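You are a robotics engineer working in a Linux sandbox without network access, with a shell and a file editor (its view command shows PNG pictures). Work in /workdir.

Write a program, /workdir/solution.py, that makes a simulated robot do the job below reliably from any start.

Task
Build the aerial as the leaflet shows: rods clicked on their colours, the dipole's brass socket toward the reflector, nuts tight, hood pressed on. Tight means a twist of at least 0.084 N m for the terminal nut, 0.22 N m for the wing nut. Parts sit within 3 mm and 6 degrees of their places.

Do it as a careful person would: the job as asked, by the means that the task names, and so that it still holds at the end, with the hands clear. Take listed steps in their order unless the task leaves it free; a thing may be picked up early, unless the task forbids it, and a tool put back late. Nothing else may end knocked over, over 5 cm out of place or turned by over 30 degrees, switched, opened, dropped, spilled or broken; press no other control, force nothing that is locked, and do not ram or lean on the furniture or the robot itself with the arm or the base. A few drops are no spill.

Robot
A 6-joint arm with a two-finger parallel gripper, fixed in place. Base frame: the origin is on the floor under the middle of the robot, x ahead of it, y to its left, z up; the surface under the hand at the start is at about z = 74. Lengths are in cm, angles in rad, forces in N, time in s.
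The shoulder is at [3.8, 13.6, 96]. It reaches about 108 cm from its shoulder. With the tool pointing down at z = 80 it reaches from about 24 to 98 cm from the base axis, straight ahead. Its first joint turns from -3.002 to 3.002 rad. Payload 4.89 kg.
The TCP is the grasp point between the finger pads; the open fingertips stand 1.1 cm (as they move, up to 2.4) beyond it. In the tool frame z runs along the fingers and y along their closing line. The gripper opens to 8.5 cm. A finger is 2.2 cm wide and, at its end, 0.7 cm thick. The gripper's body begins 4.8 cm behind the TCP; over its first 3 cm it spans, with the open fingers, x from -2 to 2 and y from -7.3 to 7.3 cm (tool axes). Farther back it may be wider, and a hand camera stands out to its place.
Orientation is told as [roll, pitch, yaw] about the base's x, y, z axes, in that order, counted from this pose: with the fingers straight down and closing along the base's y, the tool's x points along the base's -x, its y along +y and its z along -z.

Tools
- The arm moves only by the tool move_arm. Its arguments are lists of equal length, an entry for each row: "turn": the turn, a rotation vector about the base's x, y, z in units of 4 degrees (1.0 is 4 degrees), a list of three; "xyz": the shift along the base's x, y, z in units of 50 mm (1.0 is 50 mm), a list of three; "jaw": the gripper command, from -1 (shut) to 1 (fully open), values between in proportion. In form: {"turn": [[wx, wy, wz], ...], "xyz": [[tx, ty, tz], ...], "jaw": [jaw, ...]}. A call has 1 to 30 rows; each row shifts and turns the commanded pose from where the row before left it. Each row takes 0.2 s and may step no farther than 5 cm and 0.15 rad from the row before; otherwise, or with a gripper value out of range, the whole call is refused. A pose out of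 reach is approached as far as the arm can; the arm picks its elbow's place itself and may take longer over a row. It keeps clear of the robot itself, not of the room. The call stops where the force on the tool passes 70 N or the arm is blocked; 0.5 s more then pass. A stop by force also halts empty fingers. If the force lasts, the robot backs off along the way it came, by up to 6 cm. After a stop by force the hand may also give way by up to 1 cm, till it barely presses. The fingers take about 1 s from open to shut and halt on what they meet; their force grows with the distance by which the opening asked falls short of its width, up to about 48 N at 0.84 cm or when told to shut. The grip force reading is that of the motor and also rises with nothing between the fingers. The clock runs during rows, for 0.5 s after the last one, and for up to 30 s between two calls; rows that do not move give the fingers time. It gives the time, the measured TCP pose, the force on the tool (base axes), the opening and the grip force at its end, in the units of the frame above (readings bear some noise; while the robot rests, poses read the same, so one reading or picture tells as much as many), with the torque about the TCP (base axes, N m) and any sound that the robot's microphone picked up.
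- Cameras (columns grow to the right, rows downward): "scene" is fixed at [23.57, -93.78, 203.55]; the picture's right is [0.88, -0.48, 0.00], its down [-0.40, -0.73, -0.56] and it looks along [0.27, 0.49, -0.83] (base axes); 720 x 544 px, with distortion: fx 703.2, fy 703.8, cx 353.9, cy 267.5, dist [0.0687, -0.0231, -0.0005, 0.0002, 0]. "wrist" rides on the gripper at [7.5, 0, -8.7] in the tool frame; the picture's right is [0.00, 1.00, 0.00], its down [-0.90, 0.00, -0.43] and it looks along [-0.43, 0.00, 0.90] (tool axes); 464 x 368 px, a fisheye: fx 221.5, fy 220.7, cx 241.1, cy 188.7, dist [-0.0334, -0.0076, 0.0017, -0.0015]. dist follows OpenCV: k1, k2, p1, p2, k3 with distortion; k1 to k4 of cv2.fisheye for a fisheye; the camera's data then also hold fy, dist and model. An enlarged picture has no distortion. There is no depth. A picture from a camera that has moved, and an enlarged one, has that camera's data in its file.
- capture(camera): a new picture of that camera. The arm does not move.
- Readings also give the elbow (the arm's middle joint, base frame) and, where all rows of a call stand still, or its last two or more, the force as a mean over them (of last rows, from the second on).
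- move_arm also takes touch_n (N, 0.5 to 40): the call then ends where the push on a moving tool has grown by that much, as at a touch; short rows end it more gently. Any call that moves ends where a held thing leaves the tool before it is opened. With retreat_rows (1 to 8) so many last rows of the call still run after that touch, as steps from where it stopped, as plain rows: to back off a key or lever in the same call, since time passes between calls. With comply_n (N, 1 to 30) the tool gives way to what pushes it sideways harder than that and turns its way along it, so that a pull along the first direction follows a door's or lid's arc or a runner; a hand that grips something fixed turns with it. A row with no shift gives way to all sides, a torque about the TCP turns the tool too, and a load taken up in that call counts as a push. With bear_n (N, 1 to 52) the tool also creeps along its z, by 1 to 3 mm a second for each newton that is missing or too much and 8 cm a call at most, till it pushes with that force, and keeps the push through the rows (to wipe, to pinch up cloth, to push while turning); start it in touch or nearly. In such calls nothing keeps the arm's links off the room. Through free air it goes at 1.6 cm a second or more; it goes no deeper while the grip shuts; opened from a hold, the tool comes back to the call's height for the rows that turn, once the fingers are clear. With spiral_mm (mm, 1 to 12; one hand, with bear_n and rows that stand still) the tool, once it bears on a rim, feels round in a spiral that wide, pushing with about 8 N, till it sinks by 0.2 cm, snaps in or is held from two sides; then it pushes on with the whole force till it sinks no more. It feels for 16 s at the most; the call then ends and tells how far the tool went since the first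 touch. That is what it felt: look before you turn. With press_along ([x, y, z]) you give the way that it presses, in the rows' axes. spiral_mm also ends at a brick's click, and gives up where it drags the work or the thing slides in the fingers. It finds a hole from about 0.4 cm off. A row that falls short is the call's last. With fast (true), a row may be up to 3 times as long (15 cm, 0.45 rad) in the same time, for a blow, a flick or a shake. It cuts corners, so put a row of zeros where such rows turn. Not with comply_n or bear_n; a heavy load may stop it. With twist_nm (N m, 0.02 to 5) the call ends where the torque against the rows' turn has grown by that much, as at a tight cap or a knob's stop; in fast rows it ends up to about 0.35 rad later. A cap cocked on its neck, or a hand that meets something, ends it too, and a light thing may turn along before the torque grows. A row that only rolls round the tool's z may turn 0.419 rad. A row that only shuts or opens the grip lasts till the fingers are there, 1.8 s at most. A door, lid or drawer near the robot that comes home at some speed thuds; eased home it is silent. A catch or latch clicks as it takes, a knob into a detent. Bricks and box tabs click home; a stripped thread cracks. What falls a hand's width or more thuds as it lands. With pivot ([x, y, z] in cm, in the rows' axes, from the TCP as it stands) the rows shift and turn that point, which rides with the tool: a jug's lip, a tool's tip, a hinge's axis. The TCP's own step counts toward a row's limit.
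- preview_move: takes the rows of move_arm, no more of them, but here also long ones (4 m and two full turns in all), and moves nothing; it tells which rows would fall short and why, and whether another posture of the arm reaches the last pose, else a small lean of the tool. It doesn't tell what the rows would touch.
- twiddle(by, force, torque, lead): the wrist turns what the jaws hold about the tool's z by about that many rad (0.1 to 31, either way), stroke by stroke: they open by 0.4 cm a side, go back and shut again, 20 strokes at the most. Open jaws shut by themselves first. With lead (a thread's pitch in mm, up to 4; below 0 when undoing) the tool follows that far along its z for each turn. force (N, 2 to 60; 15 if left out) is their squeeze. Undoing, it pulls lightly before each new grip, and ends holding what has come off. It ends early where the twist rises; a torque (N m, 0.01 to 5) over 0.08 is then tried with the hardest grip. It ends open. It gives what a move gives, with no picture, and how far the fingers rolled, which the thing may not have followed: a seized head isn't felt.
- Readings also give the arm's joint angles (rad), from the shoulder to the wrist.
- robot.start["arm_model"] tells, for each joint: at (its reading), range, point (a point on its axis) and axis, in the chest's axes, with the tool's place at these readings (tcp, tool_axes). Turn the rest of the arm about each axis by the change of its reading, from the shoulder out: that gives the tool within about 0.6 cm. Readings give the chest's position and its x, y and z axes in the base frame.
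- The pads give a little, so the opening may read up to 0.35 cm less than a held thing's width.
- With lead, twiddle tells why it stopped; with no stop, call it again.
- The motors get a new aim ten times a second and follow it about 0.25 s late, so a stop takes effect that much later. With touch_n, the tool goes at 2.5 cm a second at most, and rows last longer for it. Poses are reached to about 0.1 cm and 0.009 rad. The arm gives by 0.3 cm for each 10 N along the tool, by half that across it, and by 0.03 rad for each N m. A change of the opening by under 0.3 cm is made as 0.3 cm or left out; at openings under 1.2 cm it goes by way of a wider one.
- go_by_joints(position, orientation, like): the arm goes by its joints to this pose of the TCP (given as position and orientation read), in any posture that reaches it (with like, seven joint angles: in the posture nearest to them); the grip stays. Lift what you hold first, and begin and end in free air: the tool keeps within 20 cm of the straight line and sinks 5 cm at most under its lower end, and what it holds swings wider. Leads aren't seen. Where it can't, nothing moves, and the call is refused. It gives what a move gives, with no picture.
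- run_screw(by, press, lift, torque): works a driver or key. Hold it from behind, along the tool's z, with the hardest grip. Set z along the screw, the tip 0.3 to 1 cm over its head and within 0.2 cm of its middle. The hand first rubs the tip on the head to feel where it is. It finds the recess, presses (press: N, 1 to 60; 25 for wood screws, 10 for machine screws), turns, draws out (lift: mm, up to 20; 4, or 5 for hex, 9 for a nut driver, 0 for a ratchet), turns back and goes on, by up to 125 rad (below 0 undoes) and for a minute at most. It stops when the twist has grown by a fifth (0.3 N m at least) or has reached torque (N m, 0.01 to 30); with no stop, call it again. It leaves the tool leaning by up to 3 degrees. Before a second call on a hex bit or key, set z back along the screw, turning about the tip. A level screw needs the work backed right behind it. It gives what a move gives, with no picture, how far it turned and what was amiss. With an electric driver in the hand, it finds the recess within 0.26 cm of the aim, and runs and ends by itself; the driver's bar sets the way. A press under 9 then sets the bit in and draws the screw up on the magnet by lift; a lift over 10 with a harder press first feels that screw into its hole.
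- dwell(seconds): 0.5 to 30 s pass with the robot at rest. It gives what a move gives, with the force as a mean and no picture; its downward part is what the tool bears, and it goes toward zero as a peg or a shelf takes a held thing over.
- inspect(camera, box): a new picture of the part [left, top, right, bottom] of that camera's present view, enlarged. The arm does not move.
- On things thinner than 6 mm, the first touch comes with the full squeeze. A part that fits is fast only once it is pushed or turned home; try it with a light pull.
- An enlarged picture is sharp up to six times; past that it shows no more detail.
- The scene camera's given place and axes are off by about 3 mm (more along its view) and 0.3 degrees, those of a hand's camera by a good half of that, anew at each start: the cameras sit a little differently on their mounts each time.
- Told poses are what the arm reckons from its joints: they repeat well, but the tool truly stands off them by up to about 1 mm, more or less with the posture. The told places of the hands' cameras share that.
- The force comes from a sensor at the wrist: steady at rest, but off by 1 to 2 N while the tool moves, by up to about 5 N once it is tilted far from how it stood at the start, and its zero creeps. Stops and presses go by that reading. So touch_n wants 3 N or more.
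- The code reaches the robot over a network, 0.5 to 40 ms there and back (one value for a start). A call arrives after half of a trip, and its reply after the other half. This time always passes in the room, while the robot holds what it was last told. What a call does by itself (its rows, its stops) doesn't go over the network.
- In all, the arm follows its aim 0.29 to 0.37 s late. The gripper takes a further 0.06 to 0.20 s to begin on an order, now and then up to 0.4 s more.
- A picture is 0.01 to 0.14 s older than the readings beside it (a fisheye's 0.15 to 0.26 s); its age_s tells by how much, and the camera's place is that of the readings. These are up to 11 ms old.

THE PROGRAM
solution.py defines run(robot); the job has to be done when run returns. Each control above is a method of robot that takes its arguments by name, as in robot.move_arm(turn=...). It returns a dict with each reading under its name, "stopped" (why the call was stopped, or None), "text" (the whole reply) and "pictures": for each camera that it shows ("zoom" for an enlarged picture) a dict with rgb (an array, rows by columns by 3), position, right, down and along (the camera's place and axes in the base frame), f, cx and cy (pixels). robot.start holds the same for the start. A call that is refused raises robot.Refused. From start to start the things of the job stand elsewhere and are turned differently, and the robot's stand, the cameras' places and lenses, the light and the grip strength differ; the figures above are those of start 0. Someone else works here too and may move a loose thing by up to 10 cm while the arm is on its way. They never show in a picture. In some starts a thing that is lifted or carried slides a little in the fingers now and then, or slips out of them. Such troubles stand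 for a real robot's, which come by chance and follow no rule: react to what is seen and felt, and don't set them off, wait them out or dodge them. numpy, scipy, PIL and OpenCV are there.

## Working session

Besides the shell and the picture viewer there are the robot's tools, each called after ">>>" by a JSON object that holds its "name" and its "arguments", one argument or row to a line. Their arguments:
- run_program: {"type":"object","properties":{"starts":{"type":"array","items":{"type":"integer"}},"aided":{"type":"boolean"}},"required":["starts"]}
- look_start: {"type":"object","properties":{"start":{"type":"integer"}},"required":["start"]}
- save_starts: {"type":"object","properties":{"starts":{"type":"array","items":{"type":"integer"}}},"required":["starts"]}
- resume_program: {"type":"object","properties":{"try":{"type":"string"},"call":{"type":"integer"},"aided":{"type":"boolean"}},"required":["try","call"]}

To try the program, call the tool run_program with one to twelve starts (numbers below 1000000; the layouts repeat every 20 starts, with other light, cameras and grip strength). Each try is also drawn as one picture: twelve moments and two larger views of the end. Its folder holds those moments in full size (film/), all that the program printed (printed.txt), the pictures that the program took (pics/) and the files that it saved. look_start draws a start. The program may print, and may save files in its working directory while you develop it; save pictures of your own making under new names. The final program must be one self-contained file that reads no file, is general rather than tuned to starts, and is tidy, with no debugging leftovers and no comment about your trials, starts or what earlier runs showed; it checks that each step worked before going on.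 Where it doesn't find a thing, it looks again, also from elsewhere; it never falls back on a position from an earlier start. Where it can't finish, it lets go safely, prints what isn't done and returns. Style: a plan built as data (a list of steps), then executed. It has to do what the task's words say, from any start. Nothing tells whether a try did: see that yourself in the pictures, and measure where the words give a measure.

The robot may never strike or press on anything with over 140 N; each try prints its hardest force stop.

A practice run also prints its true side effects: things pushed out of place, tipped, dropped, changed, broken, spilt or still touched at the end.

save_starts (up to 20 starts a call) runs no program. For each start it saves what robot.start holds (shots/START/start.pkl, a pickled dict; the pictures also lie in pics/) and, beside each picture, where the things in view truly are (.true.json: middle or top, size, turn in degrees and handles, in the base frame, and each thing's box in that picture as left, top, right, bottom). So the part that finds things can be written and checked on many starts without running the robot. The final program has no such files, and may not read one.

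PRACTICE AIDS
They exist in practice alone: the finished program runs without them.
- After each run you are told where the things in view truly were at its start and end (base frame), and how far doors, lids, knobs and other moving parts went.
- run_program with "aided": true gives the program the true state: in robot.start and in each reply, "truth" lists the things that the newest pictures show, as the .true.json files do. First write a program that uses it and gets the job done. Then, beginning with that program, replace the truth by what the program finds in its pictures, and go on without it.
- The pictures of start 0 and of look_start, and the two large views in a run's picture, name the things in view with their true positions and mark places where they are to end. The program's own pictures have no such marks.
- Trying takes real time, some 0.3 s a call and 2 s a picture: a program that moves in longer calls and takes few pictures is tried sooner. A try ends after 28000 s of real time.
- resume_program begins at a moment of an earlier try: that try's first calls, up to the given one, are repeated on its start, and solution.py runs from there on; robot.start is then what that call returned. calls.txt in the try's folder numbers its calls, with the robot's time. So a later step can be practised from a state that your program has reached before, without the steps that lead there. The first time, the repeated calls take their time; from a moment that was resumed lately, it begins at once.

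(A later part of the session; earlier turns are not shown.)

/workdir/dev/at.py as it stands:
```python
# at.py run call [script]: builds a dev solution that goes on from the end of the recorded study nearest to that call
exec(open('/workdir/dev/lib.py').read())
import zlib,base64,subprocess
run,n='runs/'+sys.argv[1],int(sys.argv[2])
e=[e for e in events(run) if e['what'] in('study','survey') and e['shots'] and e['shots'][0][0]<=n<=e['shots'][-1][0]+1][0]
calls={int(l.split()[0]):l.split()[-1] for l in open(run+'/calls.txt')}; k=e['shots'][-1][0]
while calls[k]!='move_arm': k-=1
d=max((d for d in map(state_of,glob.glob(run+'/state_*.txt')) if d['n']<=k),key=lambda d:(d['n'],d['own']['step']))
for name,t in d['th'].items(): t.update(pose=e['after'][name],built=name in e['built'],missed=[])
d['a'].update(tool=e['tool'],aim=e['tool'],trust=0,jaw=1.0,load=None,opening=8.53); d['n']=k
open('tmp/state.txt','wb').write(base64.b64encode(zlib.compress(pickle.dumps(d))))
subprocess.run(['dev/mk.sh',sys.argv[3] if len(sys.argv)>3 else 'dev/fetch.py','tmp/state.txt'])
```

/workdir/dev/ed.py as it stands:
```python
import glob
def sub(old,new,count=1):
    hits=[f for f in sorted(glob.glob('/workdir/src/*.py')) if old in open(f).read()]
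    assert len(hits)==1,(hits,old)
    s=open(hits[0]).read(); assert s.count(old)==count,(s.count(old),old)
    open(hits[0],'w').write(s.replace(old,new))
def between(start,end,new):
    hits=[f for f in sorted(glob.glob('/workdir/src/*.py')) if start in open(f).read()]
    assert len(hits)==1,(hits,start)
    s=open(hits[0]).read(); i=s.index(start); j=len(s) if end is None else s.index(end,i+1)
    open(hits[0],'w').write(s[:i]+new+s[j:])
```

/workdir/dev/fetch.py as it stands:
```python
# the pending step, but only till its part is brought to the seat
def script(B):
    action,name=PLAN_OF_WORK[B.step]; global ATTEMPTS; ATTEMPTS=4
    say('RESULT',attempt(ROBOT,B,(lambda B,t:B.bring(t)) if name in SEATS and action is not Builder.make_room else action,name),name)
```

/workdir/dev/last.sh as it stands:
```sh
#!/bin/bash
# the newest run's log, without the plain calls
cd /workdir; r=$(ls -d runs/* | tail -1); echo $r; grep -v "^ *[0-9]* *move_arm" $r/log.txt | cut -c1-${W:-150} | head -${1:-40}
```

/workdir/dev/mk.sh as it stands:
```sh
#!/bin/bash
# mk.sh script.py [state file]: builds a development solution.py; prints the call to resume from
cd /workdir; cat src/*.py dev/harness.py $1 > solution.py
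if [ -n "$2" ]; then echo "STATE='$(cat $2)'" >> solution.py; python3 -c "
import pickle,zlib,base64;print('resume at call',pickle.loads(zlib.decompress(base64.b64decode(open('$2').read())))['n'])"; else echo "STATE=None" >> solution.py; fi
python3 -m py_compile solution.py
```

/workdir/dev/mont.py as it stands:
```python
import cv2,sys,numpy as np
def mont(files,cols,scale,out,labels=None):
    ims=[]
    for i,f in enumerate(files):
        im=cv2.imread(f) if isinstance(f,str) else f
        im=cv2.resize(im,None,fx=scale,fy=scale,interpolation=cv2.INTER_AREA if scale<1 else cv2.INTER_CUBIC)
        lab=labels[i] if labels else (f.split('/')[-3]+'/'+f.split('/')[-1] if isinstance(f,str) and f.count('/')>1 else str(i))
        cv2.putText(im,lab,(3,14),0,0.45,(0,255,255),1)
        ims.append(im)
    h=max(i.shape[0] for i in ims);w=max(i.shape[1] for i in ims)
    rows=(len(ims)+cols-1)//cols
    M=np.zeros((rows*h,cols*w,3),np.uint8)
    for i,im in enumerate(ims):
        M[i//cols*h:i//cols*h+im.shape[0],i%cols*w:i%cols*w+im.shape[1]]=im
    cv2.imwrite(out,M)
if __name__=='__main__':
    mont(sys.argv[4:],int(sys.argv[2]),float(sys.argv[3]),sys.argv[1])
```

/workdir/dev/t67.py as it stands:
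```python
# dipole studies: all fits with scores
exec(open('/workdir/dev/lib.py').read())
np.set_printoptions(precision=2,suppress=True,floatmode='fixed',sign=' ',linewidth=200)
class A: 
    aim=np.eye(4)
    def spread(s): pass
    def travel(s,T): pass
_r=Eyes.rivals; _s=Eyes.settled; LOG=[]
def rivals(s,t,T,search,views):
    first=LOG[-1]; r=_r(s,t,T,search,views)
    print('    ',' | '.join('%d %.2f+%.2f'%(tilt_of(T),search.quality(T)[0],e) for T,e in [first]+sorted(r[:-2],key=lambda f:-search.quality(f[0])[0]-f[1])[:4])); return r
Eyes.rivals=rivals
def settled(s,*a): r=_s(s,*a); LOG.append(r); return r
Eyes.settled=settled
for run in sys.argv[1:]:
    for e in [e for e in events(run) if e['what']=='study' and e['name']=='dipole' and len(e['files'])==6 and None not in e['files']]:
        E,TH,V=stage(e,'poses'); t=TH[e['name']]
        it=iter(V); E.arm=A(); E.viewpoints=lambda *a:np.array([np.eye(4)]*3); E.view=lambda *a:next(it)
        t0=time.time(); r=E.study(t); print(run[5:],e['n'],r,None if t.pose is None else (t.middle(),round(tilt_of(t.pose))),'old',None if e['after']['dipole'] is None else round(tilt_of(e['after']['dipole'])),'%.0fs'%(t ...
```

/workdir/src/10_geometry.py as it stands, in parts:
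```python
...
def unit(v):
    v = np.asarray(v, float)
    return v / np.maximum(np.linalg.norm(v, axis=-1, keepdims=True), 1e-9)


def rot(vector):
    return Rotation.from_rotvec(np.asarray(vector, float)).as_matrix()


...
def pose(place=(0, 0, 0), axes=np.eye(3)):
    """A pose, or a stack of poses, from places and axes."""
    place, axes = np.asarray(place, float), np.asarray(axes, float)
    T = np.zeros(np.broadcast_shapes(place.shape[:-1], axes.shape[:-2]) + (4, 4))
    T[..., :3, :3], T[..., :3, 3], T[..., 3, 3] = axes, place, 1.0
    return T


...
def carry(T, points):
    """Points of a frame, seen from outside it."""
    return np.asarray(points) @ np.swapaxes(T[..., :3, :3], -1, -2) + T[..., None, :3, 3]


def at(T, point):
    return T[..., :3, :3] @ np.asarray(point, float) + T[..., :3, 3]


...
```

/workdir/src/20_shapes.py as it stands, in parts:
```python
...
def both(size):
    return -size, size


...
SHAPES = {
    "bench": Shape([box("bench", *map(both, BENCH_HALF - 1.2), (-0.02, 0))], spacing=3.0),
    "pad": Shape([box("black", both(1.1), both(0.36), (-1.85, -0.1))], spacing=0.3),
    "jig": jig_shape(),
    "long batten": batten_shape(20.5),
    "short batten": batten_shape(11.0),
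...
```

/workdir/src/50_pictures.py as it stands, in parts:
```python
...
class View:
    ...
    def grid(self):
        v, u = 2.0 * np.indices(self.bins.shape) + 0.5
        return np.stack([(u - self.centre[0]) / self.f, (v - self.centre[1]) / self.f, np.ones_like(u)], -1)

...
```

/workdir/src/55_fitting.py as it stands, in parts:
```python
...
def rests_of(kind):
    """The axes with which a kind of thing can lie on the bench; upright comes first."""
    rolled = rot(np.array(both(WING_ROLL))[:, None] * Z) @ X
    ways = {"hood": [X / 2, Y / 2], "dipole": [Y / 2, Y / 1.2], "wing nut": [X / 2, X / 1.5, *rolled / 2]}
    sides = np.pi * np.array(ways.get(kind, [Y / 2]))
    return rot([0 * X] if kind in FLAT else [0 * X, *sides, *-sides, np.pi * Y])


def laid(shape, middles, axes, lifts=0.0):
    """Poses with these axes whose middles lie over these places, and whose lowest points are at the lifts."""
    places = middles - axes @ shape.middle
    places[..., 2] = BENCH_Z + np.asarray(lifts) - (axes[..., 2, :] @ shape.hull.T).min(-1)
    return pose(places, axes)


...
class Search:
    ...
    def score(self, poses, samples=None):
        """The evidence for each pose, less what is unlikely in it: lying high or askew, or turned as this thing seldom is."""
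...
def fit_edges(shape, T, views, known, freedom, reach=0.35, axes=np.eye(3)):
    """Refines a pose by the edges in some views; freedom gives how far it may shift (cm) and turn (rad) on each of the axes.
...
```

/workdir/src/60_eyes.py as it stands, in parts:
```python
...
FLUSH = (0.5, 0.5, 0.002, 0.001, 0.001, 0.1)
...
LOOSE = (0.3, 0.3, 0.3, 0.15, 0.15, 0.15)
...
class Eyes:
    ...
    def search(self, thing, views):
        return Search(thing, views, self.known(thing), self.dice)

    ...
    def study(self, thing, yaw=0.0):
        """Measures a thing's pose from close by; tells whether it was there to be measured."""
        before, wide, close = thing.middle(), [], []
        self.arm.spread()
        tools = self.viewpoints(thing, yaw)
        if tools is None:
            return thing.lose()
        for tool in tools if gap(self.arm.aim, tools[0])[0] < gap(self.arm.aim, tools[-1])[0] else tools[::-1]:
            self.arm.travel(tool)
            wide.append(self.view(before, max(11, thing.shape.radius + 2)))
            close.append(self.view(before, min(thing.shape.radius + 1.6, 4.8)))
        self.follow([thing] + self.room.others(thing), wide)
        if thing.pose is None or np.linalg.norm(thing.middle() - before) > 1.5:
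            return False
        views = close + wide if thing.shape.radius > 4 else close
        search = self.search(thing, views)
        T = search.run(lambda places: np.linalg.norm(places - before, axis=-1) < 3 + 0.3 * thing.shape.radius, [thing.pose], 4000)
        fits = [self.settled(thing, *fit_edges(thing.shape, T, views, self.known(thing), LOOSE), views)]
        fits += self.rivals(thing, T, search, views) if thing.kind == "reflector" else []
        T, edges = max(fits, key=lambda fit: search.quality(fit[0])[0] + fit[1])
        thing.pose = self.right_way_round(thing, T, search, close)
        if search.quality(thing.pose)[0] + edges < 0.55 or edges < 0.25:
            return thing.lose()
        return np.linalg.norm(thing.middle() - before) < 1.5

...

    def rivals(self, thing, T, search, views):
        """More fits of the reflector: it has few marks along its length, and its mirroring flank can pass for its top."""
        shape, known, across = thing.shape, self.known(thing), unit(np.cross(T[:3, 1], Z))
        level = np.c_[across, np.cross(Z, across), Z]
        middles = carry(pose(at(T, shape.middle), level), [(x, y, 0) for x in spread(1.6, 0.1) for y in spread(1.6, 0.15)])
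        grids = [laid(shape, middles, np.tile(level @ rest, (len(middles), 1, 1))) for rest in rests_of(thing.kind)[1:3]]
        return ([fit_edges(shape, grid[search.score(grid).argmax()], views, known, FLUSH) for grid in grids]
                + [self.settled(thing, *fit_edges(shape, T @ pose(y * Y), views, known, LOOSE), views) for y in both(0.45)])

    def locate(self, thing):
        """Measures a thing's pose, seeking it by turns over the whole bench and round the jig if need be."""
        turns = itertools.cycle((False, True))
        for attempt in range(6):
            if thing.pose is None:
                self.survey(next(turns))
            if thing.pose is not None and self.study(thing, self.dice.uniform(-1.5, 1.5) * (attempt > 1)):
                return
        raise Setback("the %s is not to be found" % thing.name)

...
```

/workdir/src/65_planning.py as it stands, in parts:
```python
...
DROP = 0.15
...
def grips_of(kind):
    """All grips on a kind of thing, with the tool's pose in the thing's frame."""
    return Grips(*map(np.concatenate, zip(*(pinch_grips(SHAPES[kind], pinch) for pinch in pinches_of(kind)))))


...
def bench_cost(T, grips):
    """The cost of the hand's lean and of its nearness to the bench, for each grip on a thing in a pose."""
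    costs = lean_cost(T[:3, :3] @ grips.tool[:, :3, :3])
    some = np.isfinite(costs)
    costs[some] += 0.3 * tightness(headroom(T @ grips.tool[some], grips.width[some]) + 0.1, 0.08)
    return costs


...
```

```bash
cd /workdir && cat > tmp/e1.py <<'EOF'
exec(open('/workdir/dev/ed.py').read())
between('    def rivals(self','    def locate(self','''    def rivals(self, thing, T, search, views):
        """More fits of a long thing of one colour, which looks much the same tipped over or shifted along its length."""
        shape, known, across = thing.shape, self.known(thing), unit(np.cross(T[:3, 1], Z))
        level = np.c_[across, np.cross(Z, across), Z]
        middles = carry(pose(at(T, shape.middle), level), [(x, y, 0) for x in spread(1.6, 0.1) for y in spread(1.6, 0.15)])
        tipped = [rot(yaw * Z) @ level @ rest for rest in rests_of(thing.kind)[1:-1] for yaw in (0, np.pi)]
        grids = [laid(shape, middles, np.tile(axes, (len(middles), 1, 1))) for axes in tipped]
        return ([fit_edges(shape, grid[search.score(grid).argmax()], views, known, FLUSH) for grid in grids]
                + [self.settled(thing, *fit_edges(shape, T @ pose(y * Y), views, known, LOOSE), views) for y in both(0.45)])

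''')
sub('''if thing.kind == "reflector" else []
        T, edges''','''if thing.kind in ("reflector", "dipole") else []
        T, edges''')
EOF
python3 tmp/e1.py; timeout 280 python3 dev/t67.py runs/060_start107 runs/054_start10[389] | cut -c1-200; cat dev/t63.py dev/t64.py
```

```text
     0 0.75+0.32 | 150 0.87+0.53 | 150 0.84+0.52 | 150 0.68+0.28 | 149 0.65+0.28
060_start107 637 True (array([ 65.97,  34.58,  75.74]), 150) old 0 7s
     150 0.88+0.52 | 150 0.88+0.52 | 150 0.85+0.51 | 150 0.71+0.29 | 149 0.68+0.29
060_start107 649 True (array([ 65.97,  34.58,  75.74]), 150) old 150 5s
     89 0.85+0.51 | 89 0.85+0.50 | 90 0.72+0.35 | 90 0.49+0.28 | 89 0.47+0.23
060_start107 671 True (array([ 39.70,  79.37,  76.60]), 90) old 90 6s
     0 0.84+0.50 | 150 0.68+0.28 | 149 0.66+0.27 | 150 0.62+0.25 | 149 0.62+0.23
060_start107 692 True (array([ 35.52,  79.49,  76.12]), 0) old 0 6s
     46 0.75+0.43 | 149 0.48+0.22 | 90 0.44+0.20 | 89 0.45+0.19 | 90 0.42+0.20
054_start109 192 True (array([ 56.66, -45.32,  76.57]), 47) old 47 5s
# leaning seat of the reflector, in all layouts for which a state exists
exec(open('/workdir/dev/lib.py').read())
np.set_printoptions(precision=2,suppress=True,linewidth=200)
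seen={}
for f in sorted(glob.glob('runs/0[45]*/state_00.txt')): seen[int(f.split('start')[1].split('/')[0])%20]=f
allg=grips_of('reflector')
for n,f in sorted(seen.items()):
    room=state_room(f); P=Planner(room); t=room.things['reflector']; seat=room.seat_of(t)
    for x in room.things.values():
        if x.name in SEATS: x.pose=None
    ok=np.isfinite(bench_cost(laid(t.shape,np.zeros(3),rests_of('reflector')[1]),allg)+lean_cost(allg.tool)); G=allg.tool[ok]; W=allg.width[ok]
    print(n,seat[:2,3],seat[:2,0],[[np.isfinite(P.reach_cost(T@G)+P.room_cost(shifted(T@G,h*Z),W,t)).sum().item() for h in (0,.25)] for T in twins('reflector',seat)])
# what the planner does at recorded studies: t64.py run:call ...
exec(open('/workdir/dev/lib.py').read())
np.set_printoptions(precision=2,suppress=True,linewidth=200)
for a in sys.argv[1:]:
    run,n=a.split(':'); n=int(n); run='runs/'+run
    e=[e for e in events(run) if e['shots'] and e['shots'][0][0]<=n<=e['shots'][-1][0]+1][0]
    E,TH,V=stage(e,'after'); room=E.room; room.linkage=state_room(run+'/state_00.txt').linkage; P=Planner(room); t=TH[e['name']]; t0=time.time()
    m=P.to_bench(t,FAIR_COST); h=m is None and P.in_the_way(t)
    print(a,t.name,'tilt %d'%tilt_of(t.pose),m and ('rough' if m.rough else 'exact',m.width,round(lean(m.way_in[1])),at(m.hold,t.shape.middle),'closing',m.hold[1,:3]),h and h.name,m is None and not h and P.to_open(t) is not None and 'drag','%.1fs'%(time.time()-t0),flush=True)
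```

```bash
cd /workdir && grep -v "^ *[0-9]* *move_arm" runs/054_start103/log.txt | cut -c1-170 | sed -n 1,60p
```

```text
  21 identify missing []
  60 study wing nut True [96.2 -26.6 74.7] tilt 89 lift 0.00 
  69 study first nut True [89.7 -5.1 74.6] tilt 90 lift 0.00 
  78 study second nut True [95.4 5.6 74.6] tilt 89 lift -0.00 
  78 === done True find jig t 96.3 cpu 32
  87 study orange rod True [89.1 34.3 75.0] tilt 89 lift 0.00 
  87 pick orange rod w2.52 lean 39/50 hold [0.95 0.00 2.31] out [-0.0 0.0 3.0] to [66.9 4.0 75.2] tilt 0
  93   gripped 2.56
  96   in_hand orange rod near [-0.14 0.17 -0.00][-0.0 0.0 0.0] 0.37 far [-0.11 0.18 -0.11][-0.0 -1.0 0.0] 0.45 
 111 study yellow rod True [79.5 24.6 75.6] tilt 87 lift 0.54 
 111 pick yellow rod w2.52 lean 32/30 hold [-0.16 -0.00 2.80] out [-1.7 -4.5 1.0] to [64.2 -4.9 75.0] tilt 89
 117   gripped 2.56
 120   in_hand yellow rod near [0.17 0.14 0.00][0.0 0.1 -0.0] 0.54 far [0.07 0.14 0.10][0.0 3.1 -0.0] 0.55 
 135 study blue rod True [67.1 37.1 75.0] tilt 89 lift 0.00 
 135 pick blue rod w2.52 lean 49/39 hold [-1.08 -0.00 2.17] out [0.0 -0.0 3.0] to [63.9 34.0 75.2] tilt 0
 141   gripped 2.56
 143   in_hand blue rod near [0.09 -0.06 0.00][0.0 0.0 -0.0] 0.68 far [0.10 -0.06 0.02][0.0 1.1 -0.0] 0.76 
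 147 === done True make_room reflector t 210.2 cpu 45
 156 study reflector True [58.3 -15.4 75.0] tilt 0 lift 0.00 
 156 pick reflector w1.80 lean 0/0 hold [-2.52 -0.00 2.33] out [-0.0 0.0 3.0] to [81.2 37.7 80.0] tilt 0
 162   gripped 1.81
 162 DROPPING reflector near [63 -9 88] lean 0
 163 SETBACK the reflector slipped out of the fingers op [2.8, 1.81, 1.81, 0.97]
 184 identify missing []
 193 study reflector True [61.6 -14.7 75.0] tilt 179 lift -0.02 
 193 pick reflector w2.52 lean 49/40 hold [-0.87 0.00 2.77] out [0.0 -0.0 3.0] to [84.6 -16.8 74.9] tilt 89
 199   gripped 2.56
 201   in_hand reflector near [0.08 0.05 0.00][-0.0 0.0 0.0] 0.60 far [0.11 0.04 0.01][-0.0 -1.7 0.0] 0.77 
 214 study reflector True [84.7 -17.2 74.9] tilt 90 lift -0.00 
 214 pick reflector w0.80 lean 0/0 hold [3.37 -0.60 1.99] out [0.0 -0.0 3.0] to [75.8 -37.8 74.9] tilt 89
 220   gripped 0.8
 222   in_hand reflector near [-0.08 -0.08 -0.00][-0.0 0.0 0.0] 0.73 far [-0.12 -0.08 0.02][-0.0 -1.6 0.0] 0.75 
 235 study reflector True [75.7 -38.0 74.9] tilt 89 lift 0.00 
 235 pick reflector w0.80 lean 0/0 hold [3.37 -0.60 1.99] out [0.0 0.0 3.0] to [93.3 -17.1 74.9] tilt 89
 241   gripped 0.8
 243   in_hand reflector near [0.03 0.12 0.00][0.0 -0.0 -0.0] 0.75 far [0.02 0.12 0.01][0.0 -1.0 -0.0] 0.77 
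 257 study reflector True [93.4 -16.8 74.9] tilt 90 lift -0.01 
 257 pick reflector w0.80 lean 0/0 hold [-3.37 0.60 1.99] out [0.0 -0.0 3.0] to [87.6 -17.2 74.9] tilt 89
 263   gripped 0.8
 265   in_hand reflector near [-0.00 -0.10 -0.00][-0.0 0.0 -0.0] 0.66 far [-0.00 -0.09 -0.02][-0.0 2.4 -0.0] 0.86 
 279 study reflector True [87.5 -17.0 74.9] tilt 89 lift -0.01 
 279 pick reflector w0.80 lean 0/0 hold [3.37 0.60 1.99] out [0.0 0.0 3.0] to [75.5 55.1 74.9] tilt 89
 285   gripped 0.8
 287   in_hand reflector near [0.08 0.08 0.00][0.0 -0.0 -0.0] 0.62 far [-0.17 0.08 -0.03][0.0 -1.7 -0.0] 0.81 
 301 study reflector True [75.6 54.7 74.9] tilt 90 lift -0.01 
 301 pick reflector w0.80 lean 0/0 hold [3.37 -0.60 1.99] out [0.0 0.0 3.0] to [75.8 -37.8 74.9] tilt 89
 307   gripped 0.8
 310   in_hand reflector near [0.04 -0.05 0.00][-0.0 -0.0 0.0] 0.56 far [-0.04 -0.05 0.16][-0.0 -2.1 0.0] 0.67 
 315 SETBACK the reflector won't stand up op [0.8, 0.8, 1.92, 1.92]
 324 study reflector True [75.8 -38.2 74.9] tilt 89 lift -0.00 
 324 pick reflector w0.80 lean 0/0 hold [3.37 -0.60 1.99] out [0.0 -0.0 3.0] to [75.8 -38.2 74.9] tilt 89
 330   gripped 0.8
 332   in_hand reflector near [-0.06 0.17 -0.00][0.0 0.0 -0.0] 0.68 far [-0.09 0.17 0.01][0.0 -0.7 -0.0] 0.70 
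 347 study reflector True [75.6 -37.9 74.9] tilt 89 lift -0.01 
 347 pick reflector w0.80 lean 0/0 hold [-3.37 0.60 1.99] out [0.0 0.0 3.0] to [93.3 -17.1 74.9] tilt 89
 353   gripped 0.8
 355   in_hand reflector near [-0.00 -0.05 -0.00][-0.0 0.0 -0.0] 0.87 far [-0.00 -0.05 -0.01][-0.0 -0.0 -0.0] 0.87 
 368 study reflector True [93.5 -17.1 74.9] tilt 90 lift -0.00 
 368 pick reflector w0.80 lean 0/0 hold [-3.37 0.60 1.99] out [-0.0 0.0 3.0] to [93.3 -10.9 74.9] tilt 89
 374   gripped 0.8
```

```bash
cd /workdir && cat > tmp/e1.py <<'EOF'
exec(open('/workdir/dev/ed.py').read())
between('@functools.cache\ndef landings_of','def landing_cost','''@functools.cache
def landings_of(kind):
    """The axes with which a thing may be let go on the bench. The wing nut and the reflector may be left to tip into a rest."""
    tipping = {"wing nut": np.outer([0, 0.5, -0.5, 1.9, -1.9, 2.09, -2.09, np.pi], X),
               "reflector": np.outer([0, 0.36, -0.36, np.pi / 2, -np.pi / 2, np.pi], Y)}
    return rot(tipping[kind]) if kind in tipping else rests_of(kind)


''')
EOF
python3 tmp/e1.py; cat > dev/t68.py <<'EOF'
exec(open('/workdir/dev/lib.py').read())
np.set_printoptions(precision=2,suppress=True,linewidth=200)
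g=grips_of('reflector'); lying=laid(SHAPES['reflector'],np.zeros(3),rests_of('reflector')[1]); c0=g.cost+bench_cost(lying,g)
for a in (0,.2,.25,.3,.36,.42,.48):
  for s in (1,-1):
    c=c0+bench_cost(laid(SHAPES['reflector'],np.zeros(3),rot(s*a*Y),DROP),g); i=c.argmin()
    print(s*a,c[i].round(2),np.isfinite(c).sum(),g.width[i],g.tool[i][:3,3],g.tool[i][:3,2])
EOF
timeout 100 python3 dev/t68.py;  timeout 100 python3 dev/t64.py 054_start103:214
```

```text
0 inf 0 1.8000000000000054 [-0.   12.6  -1.73] [0. 0. 1.]
0 inf 0 1.8000000000000054 [-0.   12.6  -1.73] [0. 0. 1.]
0.2 inf 0 1.8000000000000054 [-0.   12.6  -1.73] [0. 0. 1.]
-0.2 inf 0 1.8000000000000054 [-0.   12.6  -1.73] [0. 0. 1.]
0.25 inf 0 1.8000000000000054 [-0.   12.6  -1.73] [0. 0. 1.]
-0.25 inf 0 1.8000000000000054 [-0.   12.6  -1.73] [0. 0. 1.]
0.3 inf 0 1.8000000000000054 [-0.   12.6  -1.73] [0. 0. 1.]
-0.3 inf 0 1.8000000000000054 [-0.   12.6  -1.73] [0. 0. 1.]
0.36 4.24 2 2.52 [-2.7   0.    0.12] [ 0.64  0.   -0.77]
-0.36 inf 0 1.8000000000000054 [-0.   12.6  -1.73] [0. 0. 1.]
0.42 3.6 18 2.52 [-2.76  0.   -0.1 ] [ 0.71  0.   -0.71]
-0.42 inf 0 1.8000000000000054 [-0.   12.6  -1.73] [0. 0. 1.]
0.48 1.48 1764 0.8000000000000053 [-1.99  3.37  0.4 ] [ 1. -0.  0.]
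-0.48 inf 0 1.8000000000000054 [-0.   12.6  -1.73] [0. 0. 1.]
054_start103:214 reflector tilt 90 ('exact', np.float64(0.8000000000000053), 0, array([ 3.37, -0.6 ,  1.99]), 'closing', array([0., 0., 1.])) False False 1.2s
```

```bash
cd /workdir && sed -i 's/np.outer(\[0, 0.36, -0.36, np.pi/np.outer([0, 0.48, -0.48, np.pi/' src/65_planning.py && timeout 100 python3 dev/t64.py 054_start103:214 && timeout 100 python3 dev/at.py 054_start103 214
```

```text
054_start103:214 reflector tilt 90 ('exact', np.float64(0.8000000000000053), 0, array([ 3.37, -0.6 ,  1.99]), 'closing', array([0., 0., 1.])) False False 1.1s
resume at call 212
```

>>> {"name": "resume_program", "arguments": {
  "try": "054_start103",
  "call": 212
}}

```text
start 103: the program ran to its end; ended at 524 s after 159 calls; force stops 0; side effects: wj reflector is still touched; picture: runs/061_start103/film.png
truly, at the start (base frame, cm): reflector bar middle [58.3, -15.3, 75.0], turned 1.0 degrees; balun board middle [64.2, -18.2, 74.6], turned 103.0 degrees; wing nut middle [96.2, -26.6, 74.7], turned -54.0 degrees; folded dipole middle [89.4, 10.0, 76.1], turned -4.0 degrees; terminal nut middle [95.5, 5.7, 74.6], turned 45.0 degrees; terminal nut middle [89.7, -5.0, 74.6], turned -137.0 degrees; weather hood middle [75.9, -27.8, 76.2], turned 38.0 degrees; director rod middle [66.9, 23.4, 75.0], turned -60.0 degrees; director rod middle [89.2, 34.4, 75.0], turned 165.0 degrees; director rod middle [79.6, 24.7, 75.6], turned -24.0 degrees; director rod middle [63.6, 69.6, 75.0], turned 92.0 degrees; director rod middle [67.2, 37.2, 75.0], turned -104.0 degrees; short batten middle [77.8, -10.0, 75.2], turned -90.0 degrees
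truly, at the end (base frame, cm): reflector bar middle [81.3, 37.8, 79.8], turned 90.0 degrees; balun board middle [64.7, -18.2, 74.6], turned 98.0 degrees; wing nut middle [96.2, -26.6, 74.7], turned -54.0 degrees; folded dipole middle [89.4, 10.0, 76.1], turned -4.0 degrees; terminal nut middle [95.5, 5.7, 74.6], turned 45.0 degrees; terminal nut middle [89.7, -5.0, 74.6], turned -137.0 degrees; weather hood middle [76.7, -27.0, 76.2], turned 29.0 degrees; director rod middle [66.9, 23.4, 75.0], turned -60.0 degrees; director rod middle [66.5, 4.1, 75.5], turned -165.0 degrees; director rod middle [64.1, -4.9, 75.0], turned -164.0 degrees; director rod middle [63.6, 69.6, 75.0], turned 92.0 degrees; director rod middle [64.0, 34.0, 75.5], turned 165.0 degrees; long batten middle [68.1, 56.1, 75.2], turned -95.0 degrees; leaflet middle [113.2, 23.3, 87.3], turned -81.0 degrees
 371 RESULT True reflector
```

```bash
cd /workdir && dev/last.sh 60
```

```text
runs/061_start103
 221 study reflector True [84.7 -17.2 74.9] tilt 89 lift -0.01 
 221 pick reflector w0.80 lean 0/62 hold [3.37 -0.60 1.99] out [0.0 -0.0 3.0] to [72.7 -41.1 75.5] tilt 27
 227   gripped 0.8
 230   in_hand reflector near [-0.05 -0.02 -0.00][0.0 0.0 0.0] 0.55 far [-0.06 -0.01 -0.05][0.0 0.1 0.0] 0.69 
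 245 study reflector False [71.4 -42.2 75.0] tilt 180 lift 0.00 
 254 study reflector True [71.5 -42.4 75.0] tilt 179 lift -0.01 
 254 pick reflector w2.52 lean 49/40 hold [-0.87 0.00 2.77] out [0.0 -0.0 3.0] to [84.7 -38.2 74.9] tilt 89
 260   gripped 2.56
 263   in_hand reflector near [0.05 0.01 0.00][0.0 0.0 -0.0] 0.54 far [-0.02 0.02 0.08][0.0 2.6 -0.0] 0.77 
 277 study reflector True [84.5 -38.1 74.9] tilt 90 lift -0.00 
 277 pick reflector w0.80 lean 0/62 hold [3.37 0.60 1.99] out [-0.0 0.0 3.0] to [93.5 -13.9 75.5] tilt 27
 283   gripped 0.8
 285   in_hand reflector near [-0.06 0.20 -0.00][0.0 0.0 -0.0] 0.59 far [-0.06 0.21 -0.09][0.0 -1.7 -0.0] 0.70 
 299 study reflector False [93.6 -12.5 75.0] tilt 180 lift 0.00 
 308 study reflector True [93.9 -12.6 75.0] tilt 179 lift -0.01 
 308 pick reflector w2.52 lean 50/40 hold [-0.87 -0.00 2.77] out [0.0 -0.0 3.0] to [93.6 -16.9 74.9] tilt 89
 314   gripped 2.56
 317   in_hand reflector near [0.17 -0.03 0.00][0.0 0.0 -0.0] 0.50 far [0.19 -0.03 0.12][-0.0 -1.7 0.0] 0.67 
 330 study reflector True [93.5 -16.9 74.9] tilt 89 lift -0.03 
 330 pick reflector w0.80 lean 0/62 hold [-3.37 -0.60 1.99] out [0.0 -0.0 3.0] to [93.5 -13.9 75.5] tilt 27
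 336   gripped 0.8
 338   in_hand reflector near [-0.00 -0.12 -0.00][-0.0 0.0 -0.0] 0.74 far [-0.00 -0.10 0.05][-0.0 -4.3 -0.0] 0.81 
 352 study reflector False [91.6 -15.2 75.0] tilt 0 lift 0.00 
 361 study reflector True [91.7 -15.4 75.0] tilt 0 lift -0.01 
 361 pick reflector w1.80 lean 0/0 hold [2.52 0.00 2.33] out [-0.0 -0.0 3.0] to [81.2 37.7 80.0] tilt 0
 367   gripped 1.81
 369   in_hand reflector near [-0.02 -0.09 -0.00][-0.0 0.0 0.0] 0.61 far [0.03 -0.08 -0.04][-0.0 1.8 0.0] 0.73 
 371   brought reflector [-0.01 0.06 0.03]
 371 RESULT True reflector
```

```bash
cd /workdir; cat dev/offs.py | head -20; timeout 100 python3 dev/offs.py runs/054* 2>&1 | tail; cat dev/full.py; dev/mk.sh dev/full.py; df -h /workdir | tail -1; du -sh runs
```

```text
import sys,re,numpy as np
for run in sys.argv[1:]:
    try: L=open(run+'/log.txt').read()
    except: continue
    y=np.array([float(m.group(1)) for m in re.finditer(r'in_hand .* near \[\S+ (\S+) \S+\]',L)])
    e=np.array([[float(v) for v in m.groups()] for m in re.finditer(r'study .* True .* ERR \[(\S+) (\S+) (\S+)\]',L)])
    if len(y)>3: print(run[5:],len(y),'y median %.2f mad %.2f'%(np.median(y),np.median(np.abs(y-np.median(y)))),'study err',np.median(e,0).round(2) if len(e) else '')
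054_start103 44 y median 0.08 mad 0.08 study err 
054_start107 9 y median 0.04 mad 0.01 study err 
054_start110 4 y median 0.00 mad 0.06 study err 
054_start112 4 y median 0.01 mad 0.03 study err 
def script(B):
    global ATTEMPTS; ATTEMPTS=5; t0=time.process_time()
    for i,(action,name) in enumerate(PLAN_OF_WORK):
        if i<getattr(B,'step',0): continue
        ok=attempt(ROBOT,B,action,name); B.step=i+1; save(B,'%02d'%i); log('=== done',ok,action.__name__,name,'t',B.arm.reply.get('t'),'cpu %d'%(time.process_time()-t0))
        if not ok: say('FAILED',action.__name__,name); return
    say('BUILT')
/dev/vda        252G  6.1G   76G   8% /
4.3G	runs
```

>>> {"name": "run_program", "arguments": {
  "starts": [1000,1001,1002,1003,1004,1005]
}}

```text
start 1000: the program ran to its end; ended at 358 s after 250 calls; force stops 0; side effects: none; picture: runs/062_start1000/film.png
truly, at the start (base frame, cm): reflector bar middle [51.2, -50.8, 75.0], turned -173.0 degrees; balun board middle [73.3, -10.9, 74.6], turned -63.0 degrees; wing nut middle [55.7, -36.3, 74.7], turned 161.0 degrees; folded dipole middle [53.4, -20.0, 76.1], turned -129.0 degrees; terminal nut middle [80.7, -59.1, 74.6], turned -151.0 degrees; terminal nut middle [70.7, -28.9, 74.6], turned -158.0 degrees; weather hood middle [66.8, -51.0, 76.1], turned 162.0 degrees; director rod middle [73.0, 49.0, 75.0], turned 93.0 degrees; director rod middle [77.2, 43.6, 75.0], turned 49.0 degrees; director rod middle [73.6, 6.1, 75.0], turned 92.0 degrees; director rod middle [62.2, 30.6, 75.0], turned 163.0 degrees; director rod middle [53.7, 5.4, 75.0], turned 56.0 degrees
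truly, at the end (base frame, cm): reflector bar middle [66.3, 12.7, 79.8], turned -90.0 degrees; balun board middle [73.3, -10.9, 74.6], turned -63.0 degrees; wing nut middle [64.9, 7.5, 75.5], turned -170.0 degrees; folded dipole middle [53.4, -20.0, 76.1], turned -129.0 degrees; terminal nut middle [80.7, -59.1, 74.6], turned -151.0 degrees; terminal nut middle [70.7, -28.9, 74.6], turned -158.0 degrees; weather hood middle [66.8, -51.0, 76.1], turned 162.0 degrees; director rod middle [73.0, 49.0, 75.0], turned 93.0 degrees; director rod middle [77.2, 43.6, 75.0], turned 49.0 degrees; director rod middle [54.9, 24.9, 75.0], turned -105.0 degrees; director rod middle [62.2, 30.6, 75.0], turned 163.0 degrees; director rod middle [51.9, 46.0, 75.5], turned 166.0 degrees; leaflet middle [96.2, -9.2, 87.3], turned -80.0 degrees; long batten middle [71.2, 31.8, 75.2], turned -82.0 degrees; short batten middle [62.8, -35.0, 75.2], turned -90.0 degrees
 187 SETBACK the wing nut slipped out of the fingers op [3.68, 3.6, 2.84, 2.84]
screw_on, wing nut: the wing nut slipped out of the fingers
 223 SETBACK there is no way to grip the wing nut op [None, 8.53, None, None]
screw_on, wing nut: there is no way to grip the wing nut
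 232 SETBACK there is no way to grip the wing nut op [None, 8.53, None, None]
screw_on, wing nut: there is no way to grip the wing nut
 241 SETBACK there is no way to grip the wing nut op [None, 8.53, None, None]
screw_on, wing nut: there is no way to grip the wing nut
 250 SETBACK there is no way to grip the wing nut op [None, 8.53, None, None]
screw_on, wing nut: there is no way to grip the wing nut
 250 FAILED screw_on wing nut

start 1001: the program ran to its end; ended at 1317 s after 852 calls; force stops 0; side effects: none; picture: runs/062_start1001/film.png
truly, at the start (base frame, cm): reflector bar middle [56.2, 22.6, 75.0], turned 34.0 degrees; balun board middle [41.8, 13.5, 74.6], turned 137.0 degrees; wing nut middle [82.6, -4.4, 74.7], turned -1.0 degrees; folded dipole middle [83.2, 12.7, 76.1], turned -136.0 degrees; terminal nut middle [38.7, 8.8, 74.6], turned -73.0 degrees; terminal nut middle [58.8, -1.4, 74.6], turned 3.0 degrees; weather hood middle [66.3, -17.2, 75.9], turned -45.0 degrees; director rod middle [32.4, 52.3, 75.0], turned 99.0 degrees; director rod middle [7.3, 65.4, 75.0], turned 107.0 degrees; director rod middle [36.4, 18.6, 75.0], turned 152.0 degrees; director rod middle [4.6, 53.9, 75.0], turned -142.0 degrees; director rod middle [24.7, 32.4, 75.0], turned -71.0 degrees; short batten middle [62.1, 5.5, 75.2], turned -45.0 degrees; narrow board middle [73.4, -3.5, 74.4], turned -46.0 degrees
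truly, at the end (base frame, cm): reflector bar middle [30.8, 41.8, 79.8], turned 135.0 degrees; wing nut middle [30.8, 41.8, 81.7], turned 101.0 degrees; folded dipole middle [35.9, 36.6, 81.0], turned -46.0 degrees; weather hood middle [36.3, 36.3, 83.1], turned -45.0 degrees; director rod middle [40.9, 31.7, 80.3], turned 135.0 degrees; director rod middle [44.8, 27.8, 80.3], turned -45.0 degrees; director rod middle [48.6, 23.9, 80.3], turned -45.0 degrees; director rod middle [52.5, 20.0, 80.3], turned -45.0 degrees; director rod middle [56.4, 16.1, 80.3], turned 135.0 degrees; short batten middle [62.1, 5.5, 75.2], turned -45.0 degrees; narrow board middle [73.4, -3.5, 74.4], turned -46.0 degrees; leaflet middle [66.8, 51.1, 87.3], turned -41.0 degrees
 852 BUILT

start 1002: the program ran to its end; ended at 1626 s after 1066 calls; force stops 0; side effects: none; picture: runs/062_start1002/film.png
truly, at the start (base frame, cm): reflector bar middle [43.0, -41.6, 75.0], turned -178.0 degrees; balun board middle [86.3, -29.4, 74.6], turned -153.0 degrees; wing nut middle [47.5, -22.8, 74.7], turned 133.0 degrees; folded dipole middle [62.4, -31.6, 76.1], turned 40.0 degrees; terminal nut middle [49.4, -29.5, 74.6], turned -51.0 degrees; terminal nut middle [51.7, -10.0, 74.6], turned 105.0 degrees; weather hood middle [61.4, -55.3, 75.4], turned 109.0 degrees; director rod middle [46.5, 13.1, 75.0], turned -90.0 degrees; director rod middle [44.7, 24.5, 75.0], turned -93.0 degrees; director rod middle [62.1, 18.4, 75.0], turned 147.0 degrees; director rod middle [54.1, 3.3, 75.0], turned -151.0 degrees; director rod middle [61.8, 45.3, 75.0], turned -125.0 degrees; leaflet middle [84.4, 4.0, 87.3], turned -84.0 degrees; short batten middle [56.2, -35.2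, 75.2], turned -93.0 degrees
truly, at the end (base frame, cm): reflector bar middle [61.3, 12.7, 79.8], turned -90.0 degrees; wing nut middle [61.3, 12.8, 81.7], turned 63.0 degrees; folded dipole middle [61.3, 5.5, 81.0], turned -90.0 degrees; weather hood middle [61.3, 5.0, 83.1], turned 90.0 degrees; director rod middle [61.3, -1.5, 80.3], turned -90.0 degrees; director rod middle [61.3, -7.0, 80.3], turned 90.0 degrees; director rod middle [61.3, -12.5, 80.3], turned 90.0 degrees; director rod middle [61.3, -18.0, 80.3], turned 90.0 degrees; director rod middle [61.3, -23.5, 80.3], turned -90.0 degrees; short batten middle [56.2, -35.2, 75.2], turned -93.0 degrees; narrow board middle [58.3, -46.8, 74.4], turned -90.0 degrees; leaflet middle [84.4, 4.0, 87.3], turned -84.0 degrees
  90 SETBACK the red rod has moved op [None, 3.56, 3.56, None]
make_room, reflector: the red rod has moved
 141 SETBACK the yellow rod slipped out of the fingers op [2.56, 2.56, 1.6, 1.6]
make_room, reflector: the yellow rod slipped out of the fingers
 225 SETBACK the wing nut slipped out of the fingers op [3.68, 3.68, 2.76, 2.76]
screw_on, wing nut: the wing nut slipped out of the fingers
 585 SETBACK the second nut slipped out of the fingers op [2.28, 1.28, 0.36, 0.36]
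screw_on, second nut: the second nut slipped out of the fingers
 894 SETBACK the yellow rod does not go onto its seat op [2.0, 2.0, 2.0, 2.0]
click_on, yellow rod: the yellow rod does not go onto its seat
 985 SETBACK the blue rod slipped out of the fingers op [3.48, 2.56, 1.56, 1.56]
click_on, blue rod: the blue rod slipped out of the fingers
1066 BUILT

start 1003: the program ran to its end; ended at 1300 s after 878 calls; force stops 0; side effects: none; picture: runs/062_start1003/film.png
truly, at the start (base frame, cm): reflector bar middle [58.3, -15.3, 75.0], turned 1.0 degrees; balun board middle [64.2, -18.3, 74.6], turned 103.0 degrees; wing nut middle [96.2, -26.6, 74.7], turned -54.0 degrees; folded dipole middle [89.4, 10.0, 76.1], turned -4.0 degrees; terminal nut middle [95.5, 5.6, 74.6], turned 45.0 degrees; terminal nut middle [89.7, -5.1, 74.6], turned -137.0 degrees; weather hood middle [75.9, -27.8, 76.2], turned 38.0 degrees; director rod middle [66.9, 23.4, 75.0], turned -60.0 degrees; director rod middle [89.2, 34.3, 75.0], turned 165.0 degrees; director rod middle [79.6, 24.6, 75.6], turned -24.0 degrees; director rod middle [63.6, 69.6, 75.0], turned 92.0 degrees; director rod middle [67.2, 37.1, 75.0], turned -104.0 degrees; short batten middle [77.8, -10.0, 75.2], turned -90.0 degrees
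truly, at the end (base frame, cm): reflector bar middle [81.3, 37.8, 79.8], turned 90.0 degrees; wing nut middle [81.3, 37.8, 81.7], turned -120.0 degrees; folded dipole middle [81.3, 30.5, 81.0], turned -90.0 degrees; weather hood middle [81.3, 30.0, 83.1], turned 90.0 degrees; director rod middle [81.3, 23.5, 80.3], turned -90.0 degrees; director rod middle [81.3, 18.0, 80.3], turned -90.0 degrees; director rod middle [81.3, 12.5, 80.3], turned 90.0 degrees; director rod middle [81.3, 7.0, 80.3], turned 90.0 degrees; director rod middle [81.3, 1.5, 80.3], turned 90.0 degrees; short batten middle [77.8, -10.0, 75.2], turned -90.0 degrees; narrow board middle [77.3, -25.8, 74.4], turned -93.0 degrees; leaflet middle [113.2, 23.3, 87.3], turned -82.0 degrees
  97 SETBACK the fingers did not close on the orange rod as they should op [3.55, 1.63, 3.55, 3.55]
make_room, reflector: the fingers did not close on the orange rod as they should
 240 SETBACK the wing nut slipped out of the fingers op [3.67, 3.67, 2.75, 2.75]
screw_on, wing nut: the wing nut slipped out of the fingers
 878 BUILT

start 1004: the program ran to its end; ended at 1321 s after 859 calls; force stops 0; side effects: none; picture: runs/062_start1004/film.png
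truly, at the start (base frame, cm): reflector bar middle [39.8, -60.2, 75.0], turned 167.0 degrees; balun board middle [65.0, -30.9, 74.6], turned -80.0 degrees; wing nut middle [40.5, -24.6, 74.7], turned 86.0 degrees; folded dipole middle [56.1, -60.1, 76.1], turned 78.0 degrees; terminal nut middle [63.7, -14.6, 74.6], turned -151.0 degrees; terminal nut middle [73.4, -39.0, 74.6], turned 24.0 degrees; weather hood middle [63.0, -22.1, 75.8], turned 123.0 degrees; director rod middle [43.4, 18.4, 75.0], turned -138.0 degrees; director rod middle [53.9, 42.4, 75.0], turned 125.0 degrees; director rod middle [43.9, -13.7, 75.0], turned 175.0 degrees; director rod middle [65.7, 14.5, 75.0], turned 171.0 degrees; director rod middle [37.2, 2.9, 75.0], turned -33.0 degrees
truly, at the end (base frame, cm): reflector bar middle [56.3, 7.9, 79.8], turned -90.0 degrees; wing nut middle [56.3, 7.8, 81.7], turned 56.0 degrees; folded dipole middle [56.3, 0.5, 81.0], turned -90.0 degrees; weather hood middle [56.3, 0.0, 83.1], turned 90.0 degrees; director rod middle [56.3, -6.5, 80.3], turned 90.0 degrees; director rod middle [56.3, -12.0, 80.3], turned 90.0 degrees; director rod middle [56.3, -17.5, 80.3], turned -90.0 degrees; director rod middle [56.3, -23.0, 80.3], turned 90.0 degrees; director rod middle [56.3, -28.5, 80.3], turned 90.0 degrees; short batten middle [52.8, -40.0, 75.2], turned -90.0 degrees; narrow board middle [53.3, -51.8, 74.4], turned -90.0 degrees; leaflet middle [85.9, 2.2, 87.3], turned -83.0 degrees
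 859 BUILT

start 1005: the program ran to its end; ended at 1317 s after 872 calls; force stops 0; side effects: none; picture: runs/062_start1005/film.png
truly, at the start (base frame, cm): reflector bar middle [69.0, 24.5, 75.6], turned -67.0 degrees; balun board middle [59.0, 6.6, 74.6], turned 42.0 degrees; wing nut middle [72.7, 0.1, 74.7], turned -92.0 degrees; folded dipole middle [81.5, -12.7, 76.3], turned 96.0 degrees; terminal nut middle [61.0, -9.5, 74.6], turned 165.0 degrees; terminal nut middle [55.6, -2.6, 74.6], turned -134.0 degrees; weather hood middle [77.2, -32.5, 75.4], turned 118.0 degrees; director rod middle [59.9, 35.7, 75.0], turned -113.0 degrees; director rod middle [53.3, 51.1, 75.0], turned -21.0 degrees; director rod middle [86.4, 19.8, 75.0], turned 173.0 degrees; director rod middle [78.9, 53.8, 75.0], turned -62.0 degrees; director rod middle [68.6, 67.8, 75.0], turned 88.0 degrees; long batten middle [60.7, 49.1, 75.2], turned -89.0 degrees
truly, at the end (base frame, cm): reflector bar middle [71.3, 37.7, 79.8], turned -90.0 degrees; wing nut middle [71.3, 37.8, 81.7], turned -116.0 degrees; folded dipole middle [71.3, 30.5, 81.0], turned -90.0 degrees; weather hood middle [71.3, 30.0, 83.1], turned 90.0 degrees; director rod middle [71.3, 23.5, 80.3], turned 90.0 degrees; director rod middle [71.3, 18.0, 80.3], turned -90.0 degrees; director rod middle [71.3, 12.5, 80.3], turned -90.0 degrees; director rod middle [71.3, 7.0, 80.3], turned -90.0 degrees; director rod middle [71.3, 1.5, 80.3], turned -90.0 degrees; short batten middle [74.8, -11.0, 75.2], turned -87.0 degrees; narrow board middle [68.3, -21.8, 74.4], turned -90.0 degrees; leaflet middle [103.3, 24.1, 87.3], turned -87.0 degrees
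 187 SETBACK the wing nut slipped out of the fingers op [3.67, 3.67, 2.75, 2.75]
screw_on, wing nut: the wing nut slipped out of the fingers
 872 BUILT
```

```bash
cd /workdir; for r in 1000 1002 1003 1005; do echo == $r; grep -B5 -A4 "SETBACK the wing nut slipped" runs/062_start$r/log.txt | cut -c1-220; done; cat dev/picks.py
```

```text
== 1000
 166   in_hand wing nut near [-0.12 -0.04 -0.00][0.0 -0.0 -0.0] 0.50 far [-0.10 -0.04 -0.04][0.0 0.1 -0.0] 0.55 
 168     move_arm {'touch_n': 3} 8 p [52.27 -36.31 76.53] F [1.9 0.7 1.3] M [-0.19 0.18 0.12] op 3.71  
 179 study wing nut True [52.0 -35.4 74.8] tilt 0 lift 0.00 
 179 pick wing nut w3.70 lean 0/0 hold [-0.00 -0.00 2.10] out [-0.0 0.0 3.0] to [66.2 12.8 80.8] tilt 0
 185   gripped 3.68
 187 SETBACK the wing nut slipped out of the fingers op [3.68, 3.6, 2.84, 2.84]
 214 identify missing []
 223 study wing nut True [64.8 7.5 75.5] tilt 0 lift 0.64 
 223 SETBACK there is no way to grip the wing nut op [None, 8.53, None, None]
 232 study wing nut True [64.8 7.5 75.5] tilt 0 lift 0.63 
== 1002
 205     move_arm {'touch_n': 3} 8 p [44.43 -18.83 76.52] F [-2.0 -0.9 -1.1] M [-0.04 -0.24 0.30] op 3.72 stopped in row 8: touch 
 217 study wing nut True [44.7 -19.4 74.8] tilt 0 lift 0.00 
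 217 pick wing nut w3.70 lean 0/0 hold [-0.00 -0.00 2.10] out [0.0 0.0 3.0] to [61.3 12.7 80.8] tilt 0
 223   gripped 3.68
 224     move_arm {} 14 p [56.28 -4.76 84.18] F [0.0 0.2 -0.2] M [0.00 -0.01 0.01] op 2.76 stopped in row 7: the held thing left the tool 
 225 SETBACK the wing nut slipped out of the fingers op [3.68, 3.68, 2.76, 2.76]
 252 identify missing []
 252 study wing nut None
 265 identify missing []
 274 study wing nut True [54.4 -16.7 74.8] tilt 0 lift 0.00 
== 1003
 233   gripped 3.67
 235   in_hand wing nut near [-0.07 0.03 -0.00][-0.0 -0.0 0.0] 0.48 far [-0.13 0.03 0.07][-0.0 -0.1 0.0] 0.54 
 237     move_arm {'touch_n': 5} 8 p [81.44 37.75 84.35] F [-0.5 -0.3 0.6] M [0.02 -0.07 0.00] op 3.67 stopped in row 8: touch 
 238   brought wing nut [0.02 0.01 0.58]
 239     move_arm {} 4 p [81.43 37.77 84.39] F [-0.7 -0.1 0.1] M [0.01 -0.09 -0.01] op 2.75 stopped in row 4: the held thing left the tool 
 240 SETBACK the wing nut slipped out of the fingers op [3.67, 3.67, 2.75, 2.75]
 246     move_arm {'bear_n': 4} 16 p [81.32 37.65 83.65] F [-7.0 -5.2 4.6] M [-0.14 -0.02 0.03] op 1.28  
 255   stroke wing nut [0.12 0.15 -0.12] [-0.7 -0.4 -0.3] 0 [0.00 0.00 0.00]
 260   stroke wing nut [0.02 0.02 0.02] [-1.1 -0.4 -0.2] 0 [0.00 0.00 0.00]
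 265   stroke wing nut [-0.04 -0.02 -0.03] [-0.9 -0.5 0.1] 0 [0.00 0.00 0.00]
== 1005
 180   gripped 3.67
 182   in_hand wing nut near [-0.03 0.09 -0.00][-0.0 -0.0 0.0] 0.55 far [-0.08 0.08 0.08][-0.0 0.1 0.0] 0.61 
 184     move_arm {'touch_n': 5} 8 p [71.34 37.77 84.38] F [0.7 0.0 0.9] M [0.01 0.05 0.00] op 3.67 stopped in row 6: touch 
 185   brought wing nut [0.00 0.05 0.59]
 186     move_arm {} 4 p [71.26 37.73 84.36] F [0.0 -0.4 0.6] M [0.09 -0.01 -0.02] op 2.75 stopped in row 4: the held thing left the tool 
 187 SETBACK the wing nut slipped out of the fingers op [3.67, 3.67, 2.75, 2.75]
 193     move_arm {'bear_n': 4} 16 p [71.34 37.76 83.60] F [-0.5 -4.2 4.2] M [-0.24 -0.05 0.04] op 1.24  
 202   stroke wing nut [0.01 -0.02 -0.07] [0.9 -0.6 0.8] 0 [0.00 0.00 0.00]
 207   stroke wing nut [0.01 -0.02 -0.05] [1.0 0.3 -0.2] 0 [0.00 0.00 0.00]
 212   stroke wing nut [0.00 -0.01 -0.08] [-0.2 0.1 0.5] 0 [0.00 0.00 0.00]
# outcomes of picks in logs: picks.py pattern runs...
import sys,re,glob,collections
pat=sys.argv[1]; C=collections.defaultdict(list)
for run in sys.argv[2:]:
    try: L=open(run+'/log.txt').read().split('\n')
    except: continue
    tilt=None
    for i,l in enumerate(L):
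        m=re.search(r'study .* tilt (\d+) lift',l)
        if m: tilt=int(m.group(1))
        m=re.search(r'pick (.*) w(\S+) lean (\d+)/(\d+).* tilt (\d+)',l)
        if m and re.search(pat,m.group(1)):
            nxt=[x for x in L[i+1:i+8] if 'gripped' in x or 'SETBACK' in x or 'DROPPING' in x]
            r='ok' if nxt and 'gripped' in nxt[0] else 'close' if nxt and 'did not close' in nxt[0] else 'met' if nxt and 'met something' in nxt[0] else 'slip0' if nxt and 'slipped' in nxt[0] else 'other'
            if r=='ok' and len(nxt)>1 and 'slipped' in nxt[1]: r='slip'
            k=m.group(1); k='rod' if 'rod' in k else 'nut' if k in('first nut','second nut') else k
            C[k,m.group(2),round(tilt/30)*30,round(int(m.group(3))/15)*15].append((r,run[-3:].strip('t')))
for k in sorted(C):
    c=collections.Counter(r for r,_ in C[k]); print(k,dict(c),sorted({n for r,n in C[k] if r!='ok'}))
```

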